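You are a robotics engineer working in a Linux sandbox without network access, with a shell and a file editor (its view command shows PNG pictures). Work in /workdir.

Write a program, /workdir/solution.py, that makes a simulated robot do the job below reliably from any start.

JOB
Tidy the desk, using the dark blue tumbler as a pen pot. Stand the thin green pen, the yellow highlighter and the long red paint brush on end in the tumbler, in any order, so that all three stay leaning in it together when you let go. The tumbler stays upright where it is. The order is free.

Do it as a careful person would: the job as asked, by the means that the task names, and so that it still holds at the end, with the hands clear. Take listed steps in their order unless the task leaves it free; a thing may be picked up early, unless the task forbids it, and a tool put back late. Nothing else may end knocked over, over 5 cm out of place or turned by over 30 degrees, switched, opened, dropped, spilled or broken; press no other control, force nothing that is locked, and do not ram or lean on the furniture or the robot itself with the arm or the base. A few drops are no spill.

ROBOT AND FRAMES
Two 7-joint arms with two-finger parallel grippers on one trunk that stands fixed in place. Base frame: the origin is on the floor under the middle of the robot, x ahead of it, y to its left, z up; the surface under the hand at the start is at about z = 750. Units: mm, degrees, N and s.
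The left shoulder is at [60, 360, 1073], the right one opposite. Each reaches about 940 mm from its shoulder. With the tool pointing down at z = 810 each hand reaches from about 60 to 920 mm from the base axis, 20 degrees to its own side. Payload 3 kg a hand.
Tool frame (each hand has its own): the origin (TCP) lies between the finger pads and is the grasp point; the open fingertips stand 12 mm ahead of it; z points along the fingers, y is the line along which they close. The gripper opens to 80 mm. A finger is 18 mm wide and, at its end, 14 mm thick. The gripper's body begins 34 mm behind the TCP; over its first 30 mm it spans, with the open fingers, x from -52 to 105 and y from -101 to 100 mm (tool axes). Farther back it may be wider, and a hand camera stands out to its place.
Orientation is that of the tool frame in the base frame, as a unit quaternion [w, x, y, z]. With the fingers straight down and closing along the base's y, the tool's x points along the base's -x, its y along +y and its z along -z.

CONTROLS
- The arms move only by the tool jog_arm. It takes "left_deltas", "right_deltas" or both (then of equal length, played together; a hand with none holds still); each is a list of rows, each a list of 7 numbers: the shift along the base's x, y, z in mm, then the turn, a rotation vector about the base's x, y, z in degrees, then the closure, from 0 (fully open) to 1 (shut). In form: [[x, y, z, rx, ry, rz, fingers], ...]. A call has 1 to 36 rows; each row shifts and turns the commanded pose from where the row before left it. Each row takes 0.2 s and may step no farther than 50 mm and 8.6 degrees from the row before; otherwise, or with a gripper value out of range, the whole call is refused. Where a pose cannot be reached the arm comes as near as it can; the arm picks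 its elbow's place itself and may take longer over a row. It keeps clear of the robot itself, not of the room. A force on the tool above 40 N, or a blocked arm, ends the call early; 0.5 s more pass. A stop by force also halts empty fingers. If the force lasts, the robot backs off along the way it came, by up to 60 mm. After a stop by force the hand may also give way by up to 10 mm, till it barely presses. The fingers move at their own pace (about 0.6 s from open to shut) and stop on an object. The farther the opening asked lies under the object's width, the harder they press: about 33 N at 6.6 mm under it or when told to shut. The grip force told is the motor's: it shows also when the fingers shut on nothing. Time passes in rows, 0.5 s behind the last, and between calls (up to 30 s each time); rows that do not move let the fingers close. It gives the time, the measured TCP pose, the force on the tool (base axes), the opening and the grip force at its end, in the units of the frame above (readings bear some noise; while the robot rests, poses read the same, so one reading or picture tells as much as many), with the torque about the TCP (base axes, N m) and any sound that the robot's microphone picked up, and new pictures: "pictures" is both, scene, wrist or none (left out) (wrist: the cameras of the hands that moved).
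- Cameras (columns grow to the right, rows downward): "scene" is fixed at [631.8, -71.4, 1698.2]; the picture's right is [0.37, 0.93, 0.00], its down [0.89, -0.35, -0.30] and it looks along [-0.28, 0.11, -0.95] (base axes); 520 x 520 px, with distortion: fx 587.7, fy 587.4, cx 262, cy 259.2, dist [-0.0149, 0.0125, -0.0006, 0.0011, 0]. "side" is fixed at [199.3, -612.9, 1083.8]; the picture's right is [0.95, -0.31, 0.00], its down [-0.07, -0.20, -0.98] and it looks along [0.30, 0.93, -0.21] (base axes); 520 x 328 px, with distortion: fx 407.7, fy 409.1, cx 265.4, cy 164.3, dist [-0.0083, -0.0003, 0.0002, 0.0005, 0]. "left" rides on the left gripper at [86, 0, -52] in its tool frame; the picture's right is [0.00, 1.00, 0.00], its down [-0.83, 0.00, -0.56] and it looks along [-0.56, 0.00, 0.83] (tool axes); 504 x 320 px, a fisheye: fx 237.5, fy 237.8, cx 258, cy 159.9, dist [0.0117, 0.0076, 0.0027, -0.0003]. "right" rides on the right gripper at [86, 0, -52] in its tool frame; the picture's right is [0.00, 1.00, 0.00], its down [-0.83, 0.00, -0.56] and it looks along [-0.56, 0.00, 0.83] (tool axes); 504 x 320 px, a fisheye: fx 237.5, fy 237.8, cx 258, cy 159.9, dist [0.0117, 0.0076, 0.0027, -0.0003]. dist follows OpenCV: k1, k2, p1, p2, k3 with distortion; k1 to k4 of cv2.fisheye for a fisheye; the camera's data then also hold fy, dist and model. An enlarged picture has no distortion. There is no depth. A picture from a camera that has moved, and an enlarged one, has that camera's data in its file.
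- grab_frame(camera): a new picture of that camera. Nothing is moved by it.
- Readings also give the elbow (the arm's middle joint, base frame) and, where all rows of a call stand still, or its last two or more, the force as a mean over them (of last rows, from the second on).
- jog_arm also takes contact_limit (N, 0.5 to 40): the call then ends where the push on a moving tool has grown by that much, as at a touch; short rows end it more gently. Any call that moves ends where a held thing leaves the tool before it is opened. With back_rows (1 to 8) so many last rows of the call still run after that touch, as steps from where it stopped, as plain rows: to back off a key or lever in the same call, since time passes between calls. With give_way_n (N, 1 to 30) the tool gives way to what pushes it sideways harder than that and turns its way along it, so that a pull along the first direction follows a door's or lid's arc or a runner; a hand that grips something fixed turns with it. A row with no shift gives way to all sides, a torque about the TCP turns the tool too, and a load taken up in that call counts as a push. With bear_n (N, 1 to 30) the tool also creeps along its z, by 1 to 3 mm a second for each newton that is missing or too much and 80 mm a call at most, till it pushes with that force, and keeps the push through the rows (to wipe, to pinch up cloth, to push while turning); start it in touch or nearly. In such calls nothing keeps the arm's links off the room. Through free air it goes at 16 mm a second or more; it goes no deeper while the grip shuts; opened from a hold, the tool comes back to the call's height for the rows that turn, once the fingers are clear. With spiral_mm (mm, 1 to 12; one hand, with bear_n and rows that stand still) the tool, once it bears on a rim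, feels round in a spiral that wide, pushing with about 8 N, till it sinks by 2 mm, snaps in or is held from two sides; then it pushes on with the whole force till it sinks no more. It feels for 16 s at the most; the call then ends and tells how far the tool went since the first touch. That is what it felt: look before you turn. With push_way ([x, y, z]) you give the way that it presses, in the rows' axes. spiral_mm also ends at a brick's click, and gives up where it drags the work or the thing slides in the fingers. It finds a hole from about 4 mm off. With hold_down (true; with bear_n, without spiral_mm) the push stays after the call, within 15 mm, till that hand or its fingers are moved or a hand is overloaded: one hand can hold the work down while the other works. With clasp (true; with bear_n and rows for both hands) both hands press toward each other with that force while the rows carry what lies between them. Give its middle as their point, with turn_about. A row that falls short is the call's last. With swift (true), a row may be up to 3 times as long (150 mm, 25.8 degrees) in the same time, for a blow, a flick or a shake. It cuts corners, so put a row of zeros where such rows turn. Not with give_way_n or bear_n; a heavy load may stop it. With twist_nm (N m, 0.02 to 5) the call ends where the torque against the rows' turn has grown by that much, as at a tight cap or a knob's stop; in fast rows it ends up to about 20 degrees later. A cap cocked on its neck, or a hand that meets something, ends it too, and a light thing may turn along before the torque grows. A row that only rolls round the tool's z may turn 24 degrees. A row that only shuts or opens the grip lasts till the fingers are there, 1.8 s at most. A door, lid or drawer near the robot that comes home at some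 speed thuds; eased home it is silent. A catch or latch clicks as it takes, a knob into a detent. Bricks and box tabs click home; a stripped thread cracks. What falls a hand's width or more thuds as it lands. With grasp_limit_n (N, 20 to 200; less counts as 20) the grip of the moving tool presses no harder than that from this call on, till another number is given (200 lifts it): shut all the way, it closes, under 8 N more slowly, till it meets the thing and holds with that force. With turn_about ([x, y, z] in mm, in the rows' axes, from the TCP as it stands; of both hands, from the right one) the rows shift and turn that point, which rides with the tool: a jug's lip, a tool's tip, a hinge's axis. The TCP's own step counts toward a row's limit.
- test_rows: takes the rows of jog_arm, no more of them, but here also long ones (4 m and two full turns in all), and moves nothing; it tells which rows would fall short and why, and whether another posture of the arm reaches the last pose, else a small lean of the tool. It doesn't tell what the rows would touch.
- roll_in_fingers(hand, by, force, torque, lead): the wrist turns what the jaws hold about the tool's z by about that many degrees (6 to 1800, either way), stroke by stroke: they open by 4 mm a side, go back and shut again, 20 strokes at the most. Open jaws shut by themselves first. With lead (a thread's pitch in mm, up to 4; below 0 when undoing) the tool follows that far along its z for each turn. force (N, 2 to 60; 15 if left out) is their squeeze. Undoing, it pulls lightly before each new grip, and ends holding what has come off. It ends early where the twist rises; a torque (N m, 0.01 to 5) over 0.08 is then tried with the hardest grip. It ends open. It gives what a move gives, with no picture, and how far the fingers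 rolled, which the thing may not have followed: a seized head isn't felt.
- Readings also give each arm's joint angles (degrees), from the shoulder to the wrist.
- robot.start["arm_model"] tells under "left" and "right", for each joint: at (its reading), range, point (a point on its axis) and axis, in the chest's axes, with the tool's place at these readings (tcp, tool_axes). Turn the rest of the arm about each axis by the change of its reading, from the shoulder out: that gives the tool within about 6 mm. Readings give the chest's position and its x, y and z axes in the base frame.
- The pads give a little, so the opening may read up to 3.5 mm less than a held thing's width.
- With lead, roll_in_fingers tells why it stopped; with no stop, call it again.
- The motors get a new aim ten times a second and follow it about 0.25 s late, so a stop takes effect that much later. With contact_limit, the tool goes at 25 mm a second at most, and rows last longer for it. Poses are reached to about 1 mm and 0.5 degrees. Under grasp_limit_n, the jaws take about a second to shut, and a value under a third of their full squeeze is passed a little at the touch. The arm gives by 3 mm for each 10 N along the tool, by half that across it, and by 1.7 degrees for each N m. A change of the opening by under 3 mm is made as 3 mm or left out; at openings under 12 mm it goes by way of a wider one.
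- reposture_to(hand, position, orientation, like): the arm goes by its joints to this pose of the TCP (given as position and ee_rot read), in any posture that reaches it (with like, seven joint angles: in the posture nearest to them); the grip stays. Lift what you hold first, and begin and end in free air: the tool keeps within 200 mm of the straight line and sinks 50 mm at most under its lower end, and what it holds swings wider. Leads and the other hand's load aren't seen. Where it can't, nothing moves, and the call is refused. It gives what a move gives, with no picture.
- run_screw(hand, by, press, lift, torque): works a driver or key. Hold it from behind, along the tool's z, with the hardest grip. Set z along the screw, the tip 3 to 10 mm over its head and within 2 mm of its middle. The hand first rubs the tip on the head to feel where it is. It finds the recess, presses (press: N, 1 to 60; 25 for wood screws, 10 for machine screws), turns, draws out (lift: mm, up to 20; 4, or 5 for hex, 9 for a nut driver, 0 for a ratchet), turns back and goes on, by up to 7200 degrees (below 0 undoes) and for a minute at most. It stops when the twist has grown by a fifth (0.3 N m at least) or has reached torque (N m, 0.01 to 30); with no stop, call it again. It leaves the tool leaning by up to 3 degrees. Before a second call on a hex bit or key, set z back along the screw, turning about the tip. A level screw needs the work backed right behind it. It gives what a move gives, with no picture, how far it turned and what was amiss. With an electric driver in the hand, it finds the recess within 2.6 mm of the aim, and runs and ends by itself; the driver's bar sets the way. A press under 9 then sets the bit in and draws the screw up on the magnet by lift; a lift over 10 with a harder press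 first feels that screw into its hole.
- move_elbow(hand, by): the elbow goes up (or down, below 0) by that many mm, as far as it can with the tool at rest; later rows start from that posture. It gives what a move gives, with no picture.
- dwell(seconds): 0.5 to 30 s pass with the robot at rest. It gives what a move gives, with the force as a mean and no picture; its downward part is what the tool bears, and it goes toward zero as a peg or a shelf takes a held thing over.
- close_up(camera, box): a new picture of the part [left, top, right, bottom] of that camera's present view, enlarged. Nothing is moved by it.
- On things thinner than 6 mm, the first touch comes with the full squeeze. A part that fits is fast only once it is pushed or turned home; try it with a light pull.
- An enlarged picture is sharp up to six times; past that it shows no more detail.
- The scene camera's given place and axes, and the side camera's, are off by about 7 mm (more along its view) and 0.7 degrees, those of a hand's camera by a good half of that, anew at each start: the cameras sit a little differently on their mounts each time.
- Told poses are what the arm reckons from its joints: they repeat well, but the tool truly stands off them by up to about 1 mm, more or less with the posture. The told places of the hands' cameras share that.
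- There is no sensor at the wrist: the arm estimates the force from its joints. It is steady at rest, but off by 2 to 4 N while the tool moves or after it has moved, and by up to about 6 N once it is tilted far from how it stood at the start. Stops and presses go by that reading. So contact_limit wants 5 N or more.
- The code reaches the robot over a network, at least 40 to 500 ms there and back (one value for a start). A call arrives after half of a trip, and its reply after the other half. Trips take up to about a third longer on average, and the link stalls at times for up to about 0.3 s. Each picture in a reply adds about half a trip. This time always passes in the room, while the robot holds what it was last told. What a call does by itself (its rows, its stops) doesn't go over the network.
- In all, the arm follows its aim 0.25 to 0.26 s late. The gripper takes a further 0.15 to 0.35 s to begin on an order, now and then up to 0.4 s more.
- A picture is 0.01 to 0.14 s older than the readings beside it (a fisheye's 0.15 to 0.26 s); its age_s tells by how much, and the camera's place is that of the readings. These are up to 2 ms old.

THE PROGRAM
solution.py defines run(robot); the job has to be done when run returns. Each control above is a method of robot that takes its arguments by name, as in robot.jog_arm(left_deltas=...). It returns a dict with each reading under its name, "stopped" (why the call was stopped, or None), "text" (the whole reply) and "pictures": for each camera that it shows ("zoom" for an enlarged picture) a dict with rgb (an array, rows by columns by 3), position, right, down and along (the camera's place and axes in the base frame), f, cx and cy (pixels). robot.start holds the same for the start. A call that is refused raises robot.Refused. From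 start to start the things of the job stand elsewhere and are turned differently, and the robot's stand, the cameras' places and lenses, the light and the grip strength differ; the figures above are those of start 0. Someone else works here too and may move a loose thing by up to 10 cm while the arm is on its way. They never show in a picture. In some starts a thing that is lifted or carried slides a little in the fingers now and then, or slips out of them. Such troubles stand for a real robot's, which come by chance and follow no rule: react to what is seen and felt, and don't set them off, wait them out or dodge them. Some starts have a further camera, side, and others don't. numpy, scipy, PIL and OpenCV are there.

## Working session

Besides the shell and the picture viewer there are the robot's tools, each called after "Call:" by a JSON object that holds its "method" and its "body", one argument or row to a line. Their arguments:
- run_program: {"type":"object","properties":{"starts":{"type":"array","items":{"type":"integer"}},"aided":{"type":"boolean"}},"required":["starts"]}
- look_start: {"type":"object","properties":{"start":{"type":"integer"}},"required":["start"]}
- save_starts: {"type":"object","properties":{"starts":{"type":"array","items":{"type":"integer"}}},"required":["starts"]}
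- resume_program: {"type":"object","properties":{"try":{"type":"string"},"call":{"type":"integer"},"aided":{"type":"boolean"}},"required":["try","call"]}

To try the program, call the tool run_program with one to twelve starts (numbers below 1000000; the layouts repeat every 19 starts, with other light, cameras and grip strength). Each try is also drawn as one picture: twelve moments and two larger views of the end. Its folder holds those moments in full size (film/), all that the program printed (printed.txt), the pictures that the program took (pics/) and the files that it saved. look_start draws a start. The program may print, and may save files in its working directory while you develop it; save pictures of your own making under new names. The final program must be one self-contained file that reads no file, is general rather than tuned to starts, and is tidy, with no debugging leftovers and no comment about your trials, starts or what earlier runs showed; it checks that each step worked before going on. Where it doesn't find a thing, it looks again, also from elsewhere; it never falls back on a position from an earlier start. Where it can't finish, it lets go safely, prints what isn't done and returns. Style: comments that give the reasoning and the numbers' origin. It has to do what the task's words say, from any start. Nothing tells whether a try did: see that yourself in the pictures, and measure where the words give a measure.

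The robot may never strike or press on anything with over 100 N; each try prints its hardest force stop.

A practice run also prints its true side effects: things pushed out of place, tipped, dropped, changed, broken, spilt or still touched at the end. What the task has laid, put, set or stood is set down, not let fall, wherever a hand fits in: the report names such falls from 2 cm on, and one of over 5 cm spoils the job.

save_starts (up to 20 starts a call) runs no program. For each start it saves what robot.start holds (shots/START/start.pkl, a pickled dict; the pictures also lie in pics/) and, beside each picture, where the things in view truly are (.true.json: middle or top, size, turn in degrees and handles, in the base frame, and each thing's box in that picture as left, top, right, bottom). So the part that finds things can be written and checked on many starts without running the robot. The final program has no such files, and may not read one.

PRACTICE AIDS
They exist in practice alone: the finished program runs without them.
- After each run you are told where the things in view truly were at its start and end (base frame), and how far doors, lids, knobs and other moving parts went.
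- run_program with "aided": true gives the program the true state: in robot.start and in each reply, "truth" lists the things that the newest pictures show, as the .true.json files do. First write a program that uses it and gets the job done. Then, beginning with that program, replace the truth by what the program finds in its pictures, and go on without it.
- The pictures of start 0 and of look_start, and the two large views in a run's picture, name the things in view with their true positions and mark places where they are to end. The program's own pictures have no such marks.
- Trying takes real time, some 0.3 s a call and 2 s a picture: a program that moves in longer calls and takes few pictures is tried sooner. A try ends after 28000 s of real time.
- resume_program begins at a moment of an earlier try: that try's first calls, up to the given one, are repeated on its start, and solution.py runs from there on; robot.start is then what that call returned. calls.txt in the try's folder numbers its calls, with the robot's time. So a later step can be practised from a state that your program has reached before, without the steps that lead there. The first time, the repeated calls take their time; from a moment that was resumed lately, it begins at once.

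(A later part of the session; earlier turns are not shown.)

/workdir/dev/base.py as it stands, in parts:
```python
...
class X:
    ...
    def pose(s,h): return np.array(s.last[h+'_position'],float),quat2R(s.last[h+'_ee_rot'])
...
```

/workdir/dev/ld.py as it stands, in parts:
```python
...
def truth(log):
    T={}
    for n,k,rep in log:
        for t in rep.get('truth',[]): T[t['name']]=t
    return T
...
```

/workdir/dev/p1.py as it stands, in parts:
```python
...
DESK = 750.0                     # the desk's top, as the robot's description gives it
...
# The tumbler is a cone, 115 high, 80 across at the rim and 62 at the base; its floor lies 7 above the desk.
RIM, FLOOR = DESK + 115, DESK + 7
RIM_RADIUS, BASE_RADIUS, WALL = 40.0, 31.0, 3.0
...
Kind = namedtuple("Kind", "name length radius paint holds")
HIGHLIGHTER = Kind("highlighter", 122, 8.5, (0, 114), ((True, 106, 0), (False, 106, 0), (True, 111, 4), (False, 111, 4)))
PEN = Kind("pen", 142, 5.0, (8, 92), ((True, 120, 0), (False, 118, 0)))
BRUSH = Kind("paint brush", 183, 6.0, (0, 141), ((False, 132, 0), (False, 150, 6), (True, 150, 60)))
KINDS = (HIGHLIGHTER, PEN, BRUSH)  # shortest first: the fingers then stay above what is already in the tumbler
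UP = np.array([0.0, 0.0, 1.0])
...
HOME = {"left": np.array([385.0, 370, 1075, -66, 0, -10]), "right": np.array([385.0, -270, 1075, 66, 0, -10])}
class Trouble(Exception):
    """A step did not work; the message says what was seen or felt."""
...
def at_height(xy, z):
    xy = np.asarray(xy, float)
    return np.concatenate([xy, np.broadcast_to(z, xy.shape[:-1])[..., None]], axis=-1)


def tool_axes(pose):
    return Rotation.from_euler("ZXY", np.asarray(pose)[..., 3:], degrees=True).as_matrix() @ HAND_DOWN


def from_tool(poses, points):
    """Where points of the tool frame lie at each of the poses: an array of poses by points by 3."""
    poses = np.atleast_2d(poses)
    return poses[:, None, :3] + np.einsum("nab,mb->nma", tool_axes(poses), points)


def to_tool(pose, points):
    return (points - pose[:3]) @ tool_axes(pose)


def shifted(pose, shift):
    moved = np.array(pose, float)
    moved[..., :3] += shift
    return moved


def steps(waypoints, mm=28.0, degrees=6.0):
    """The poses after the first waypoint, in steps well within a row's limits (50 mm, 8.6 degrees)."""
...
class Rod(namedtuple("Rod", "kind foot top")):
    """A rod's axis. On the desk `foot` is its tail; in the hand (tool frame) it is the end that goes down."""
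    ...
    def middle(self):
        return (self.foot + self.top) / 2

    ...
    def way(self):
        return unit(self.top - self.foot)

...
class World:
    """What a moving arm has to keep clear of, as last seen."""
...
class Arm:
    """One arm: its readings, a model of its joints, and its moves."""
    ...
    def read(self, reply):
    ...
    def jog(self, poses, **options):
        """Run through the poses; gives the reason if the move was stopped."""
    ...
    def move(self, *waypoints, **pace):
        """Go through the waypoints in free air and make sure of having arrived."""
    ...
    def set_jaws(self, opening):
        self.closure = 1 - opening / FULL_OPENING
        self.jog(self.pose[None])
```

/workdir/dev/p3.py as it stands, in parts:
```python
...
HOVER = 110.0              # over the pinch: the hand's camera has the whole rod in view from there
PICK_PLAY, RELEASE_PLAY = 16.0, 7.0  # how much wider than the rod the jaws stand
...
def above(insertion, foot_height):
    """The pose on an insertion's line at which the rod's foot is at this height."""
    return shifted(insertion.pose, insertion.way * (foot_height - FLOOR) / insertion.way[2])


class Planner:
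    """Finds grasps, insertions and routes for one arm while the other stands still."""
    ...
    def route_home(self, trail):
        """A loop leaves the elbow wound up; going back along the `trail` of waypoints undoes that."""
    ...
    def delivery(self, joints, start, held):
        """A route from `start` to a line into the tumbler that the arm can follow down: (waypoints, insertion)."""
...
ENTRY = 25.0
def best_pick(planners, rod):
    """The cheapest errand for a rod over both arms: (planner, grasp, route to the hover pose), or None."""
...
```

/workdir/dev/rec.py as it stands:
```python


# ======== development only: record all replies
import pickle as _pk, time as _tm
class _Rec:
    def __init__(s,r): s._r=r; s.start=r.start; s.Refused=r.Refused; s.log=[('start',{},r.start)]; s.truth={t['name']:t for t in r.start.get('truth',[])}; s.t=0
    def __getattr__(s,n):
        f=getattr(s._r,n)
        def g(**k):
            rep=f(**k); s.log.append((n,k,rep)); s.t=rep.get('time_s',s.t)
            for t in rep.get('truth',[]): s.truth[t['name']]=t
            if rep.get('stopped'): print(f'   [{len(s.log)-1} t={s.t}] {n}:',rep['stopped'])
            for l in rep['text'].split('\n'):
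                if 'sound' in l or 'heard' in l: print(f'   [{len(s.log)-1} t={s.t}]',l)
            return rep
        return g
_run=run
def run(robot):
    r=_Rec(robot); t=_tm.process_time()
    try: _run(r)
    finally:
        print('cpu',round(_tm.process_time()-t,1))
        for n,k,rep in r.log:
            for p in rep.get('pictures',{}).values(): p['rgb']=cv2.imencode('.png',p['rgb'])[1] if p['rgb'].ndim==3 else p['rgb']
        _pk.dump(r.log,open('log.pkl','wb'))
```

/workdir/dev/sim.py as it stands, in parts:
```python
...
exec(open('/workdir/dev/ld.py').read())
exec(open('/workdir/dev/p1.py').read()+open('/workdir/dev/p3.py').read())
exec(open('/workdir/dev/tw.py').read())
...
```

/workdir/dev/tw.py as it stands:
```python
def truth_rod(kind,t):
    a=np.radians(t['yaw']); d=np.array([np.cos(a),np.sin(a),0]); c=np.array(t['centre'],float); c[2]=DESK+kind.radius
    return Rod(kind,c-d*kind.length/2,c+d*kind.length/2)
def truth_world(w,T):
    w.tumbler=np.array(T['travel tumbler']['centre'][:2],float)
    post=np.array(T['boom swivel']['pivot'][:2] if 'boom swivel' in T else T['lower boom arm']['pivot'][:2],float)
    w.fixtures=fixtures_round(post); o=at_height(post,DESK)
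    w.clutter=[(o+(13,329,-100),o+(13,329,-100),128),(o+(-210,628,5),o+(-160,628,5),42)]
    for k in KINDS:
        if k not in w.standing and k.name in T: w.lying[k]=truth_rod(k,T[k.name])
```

View /workdir/m.png

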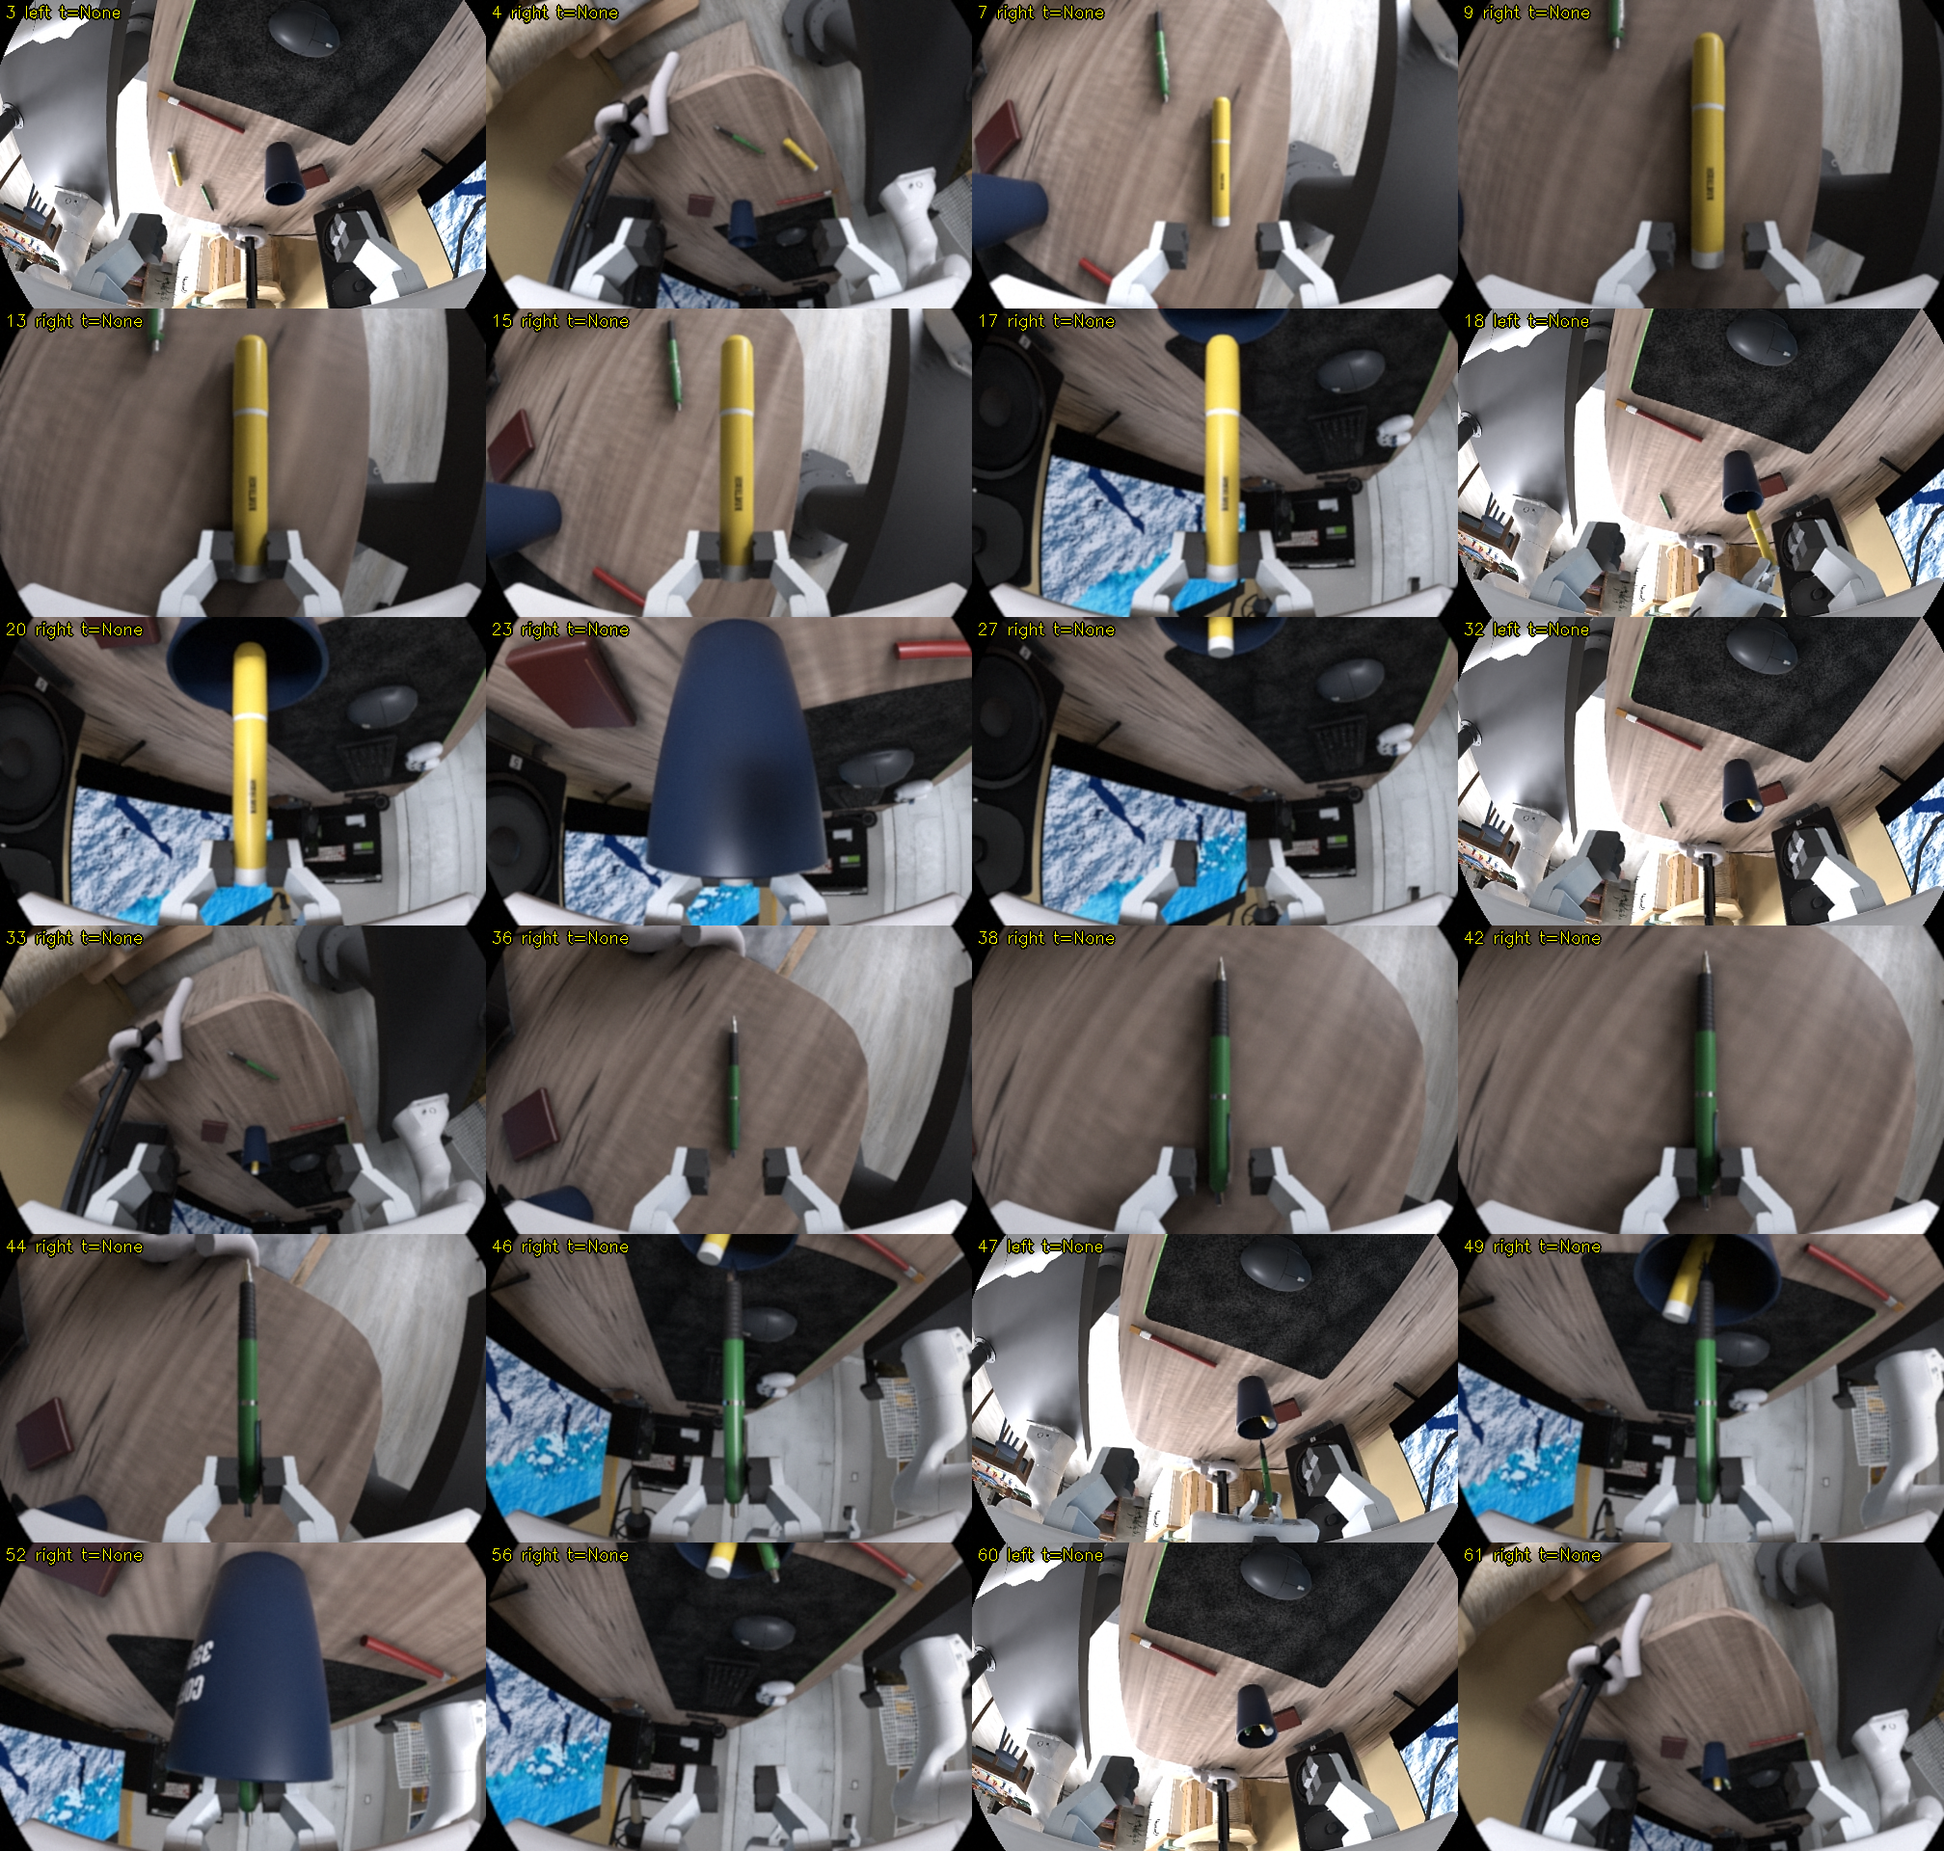

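```bash
cd /workdir && python3 - <<'EOF'
s=open('dev/p1.py').read()
s=s.replace("DESK + 115, DESK + 7","DESK + 115, DESK + 3").replace("((True, 106, 0), (False, 106, 0), (True, 111, 4), (False, 111, 4))","((True, 111, 0), (False, 111, 0))").replace("((True, 120, 0), (False, 118, 0))","((True, 122, 0), (False, 120, 0))")
open('dev/p1.py','w').write(s)
EOF
cat > dev/e4.py <<'EOF'
np.set_printoptions(precision=0,suppress=True,linewidth=170)
def run(robot):
    A={h:Arm(robot,h) for h in('left','right')}
    for h,a in A.items():
        p=a.pose.copy(); p[0]=min(p[0],HOME[h][0]); a.move(p,HOME[h]); a.home_joints=a.joints
    w=World(); P=[Planner(A['left'],A['right'],w),Planner(A['right'],A['left'],w)]
    last={}
    def look(*cams):
        for c in cams: robot.grab_frame(camera=c)
        for n in ('pen','highlighter','paint brush','travel tumbler','leather wallet','computer mouse'):
            if n in robot.truth:
                t=robot.truth[n]; c=np.array(t['centre'])
                if n in last and n!=cur[0] and np.abs(c-last[n]['centre']).max()>4 and not any(k.name==n for k in w.standing): print(f'  MOVED call {len(robot.log)-1}',n,last[n]['centre'],last[n].get('yaw'),'->',t['centre'],t.get('yaw')); moved[0]=True
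                last[n]=t
    cur=[None]; moved=[False]
    def one(kind):
        look('left','right'); truth_world(w,robot.truth); moved[0]=False
        b=best_pick(P,w.lying[kind])
        if not b: print('no plan'); return True
        pl,g,rt,(carry,ins)=b; a=pl.arm; o=pl.other; trail=rt
        try:
            a.set_jaws(2*kind.radius+PICK_PLAY); a.move(*rt); look(a.side,o.side)
            if moved[0]: raise Trouble('moved at hover')
            a.move(shifted(g.pose,6*UP)); look(a.side)
            if moved[0]: a.move(rt[-1]); raise Trouble('moved at low')
            st=a.jog(steps([a.pose,shifted(g.pose,-4*UP)],mm=0.8),contact_limit=7); z0=a.pose[2]
            a.move(np.r_[g.pose[:2],a.pose[2]+0.8,g.pose[3:]]); cur[0]=kind.name
            a.set_jaws(0); op=a.opening
            held=Rod(kind,*to_tool(a.pose,from_tool(g.pose,np.array([g.held.foot,g.held.top]))[0]))
            out=[f'{kind.name[:5]} {a.side[0]} {g.pose[5]:.0f} t{z0-g.pose[2]:.1f} o{op}']
            def dev(tag):
                t=robot.truth[kind.name]; c=from_tool(a.pose,held.middle[None])[0,0]; u=tool_axes(a.pose)@held.way
                d=(t['centre']-c)@tool_axes(a.pose); tl=90-abs(90-t['tilt'])
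                out.append(f"{tag} al{-d@held.way:.0f} ac{d@np.cross(held.way,(0,1,0)):.0f} dt{tl-np.degrees(np.arcsin(abs(u[2]))):.0f}"); return np.abs(d).max()
            a.move(shifted(g.pose,HOVER*UP)); look(a.side); dev('L')
            trail=rt+carry[:-1]
            a.move(*carry); look(a.side,o.side); e=dev('E')
            if moved[0]:
                truth_world(w,robot.truth); w.lying.pop(kind); carry,ins=pl.delivery(a.joints,a.pose,held); a.move(*carry)
            if e>12: print(*out); print('big slide'); return 'stop'
            a.move(above(ins,RIM-20)); look(a.side); dev('I')
            st=a.jog(steps([a.pose,above(ins,FLOOR+10)],mm=5),contact_limit=7)
            if not st: st=a.jog(steps([a.pose,above(ins,FLOOR-5)],mm=0.8),contact_limit=6)
            look(a.side); dev('D')
            f=from_tool(a.pose,held.foot[None])[0,0]; out.append(f'foot {f-at_height(w.tumbler,0)} {bool(st)} true {robot.truth[kind.name]["foot_top_z"][0]}')
            a.move(shifted(a.pose,1.5*ins.way))
            a.set_jaws(2*kind.radius+RELEASE_PLAY); a.move(above(ins,RIM+ENTRY)); look(a.side,o.side)
            w.lying.pop(kind,None)
            for k in [*w.standing,kind]:
                t=robot.truth[k.name]; c=np.array(t['centre']); el=np.radians(t['tilt']); y=np.radians(t['yaw'])
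                u=np.array([np.cos(y),np.sin(y),0])*abs(np.cos(el)); cands=[Rod(k,c-v*k.length/2,c+v*k.length/2) for v in (u+UP*np.sin(el),-u+UP*np.sin(el))]
                w.standing[k]=min(cands,key=lambda r:np.linalg.norm(r.foot[:2]-w.tumbler)+2*abs(np.linalg.norm((r.foot+r.way*112/r.way[2])[:2]-w.tumbler)-37+k.radius))
            r=w.standing[kind]; out.append(f"rest f{r.foot[:2]-w.tumbler} c{(r.foot+r.way*112/r.way[2])[:2]-w.tumbler} {robot.truth[kind.name]['foot_top_z']}"); print(*out); done=True
        except Trouble as e:
            print('trouble',e); done=False
        cur[0]=None; a.set_jaws(33); a.move(*pl.route_home(trail)); a.set_jaws(80); return done
    for kind in KINDS:
        for i in range(3):
            r=one(kind)
            if r=='stop': return
            if r: break
    look('left','right')
EOF
sed -i "s/if rep.get('stopped'): print/if rep.get('stopped') and 'as much as was asked' not in rep['stopped']: print/" dev/rec.py
cat dev/p1.py dev/p3.py dev/tw.py dev/e4.py dev/rec.py > solution.py; python3 -c "import ast;ast.parse(open('solution.py').read())"
```

```text
(no output)
```

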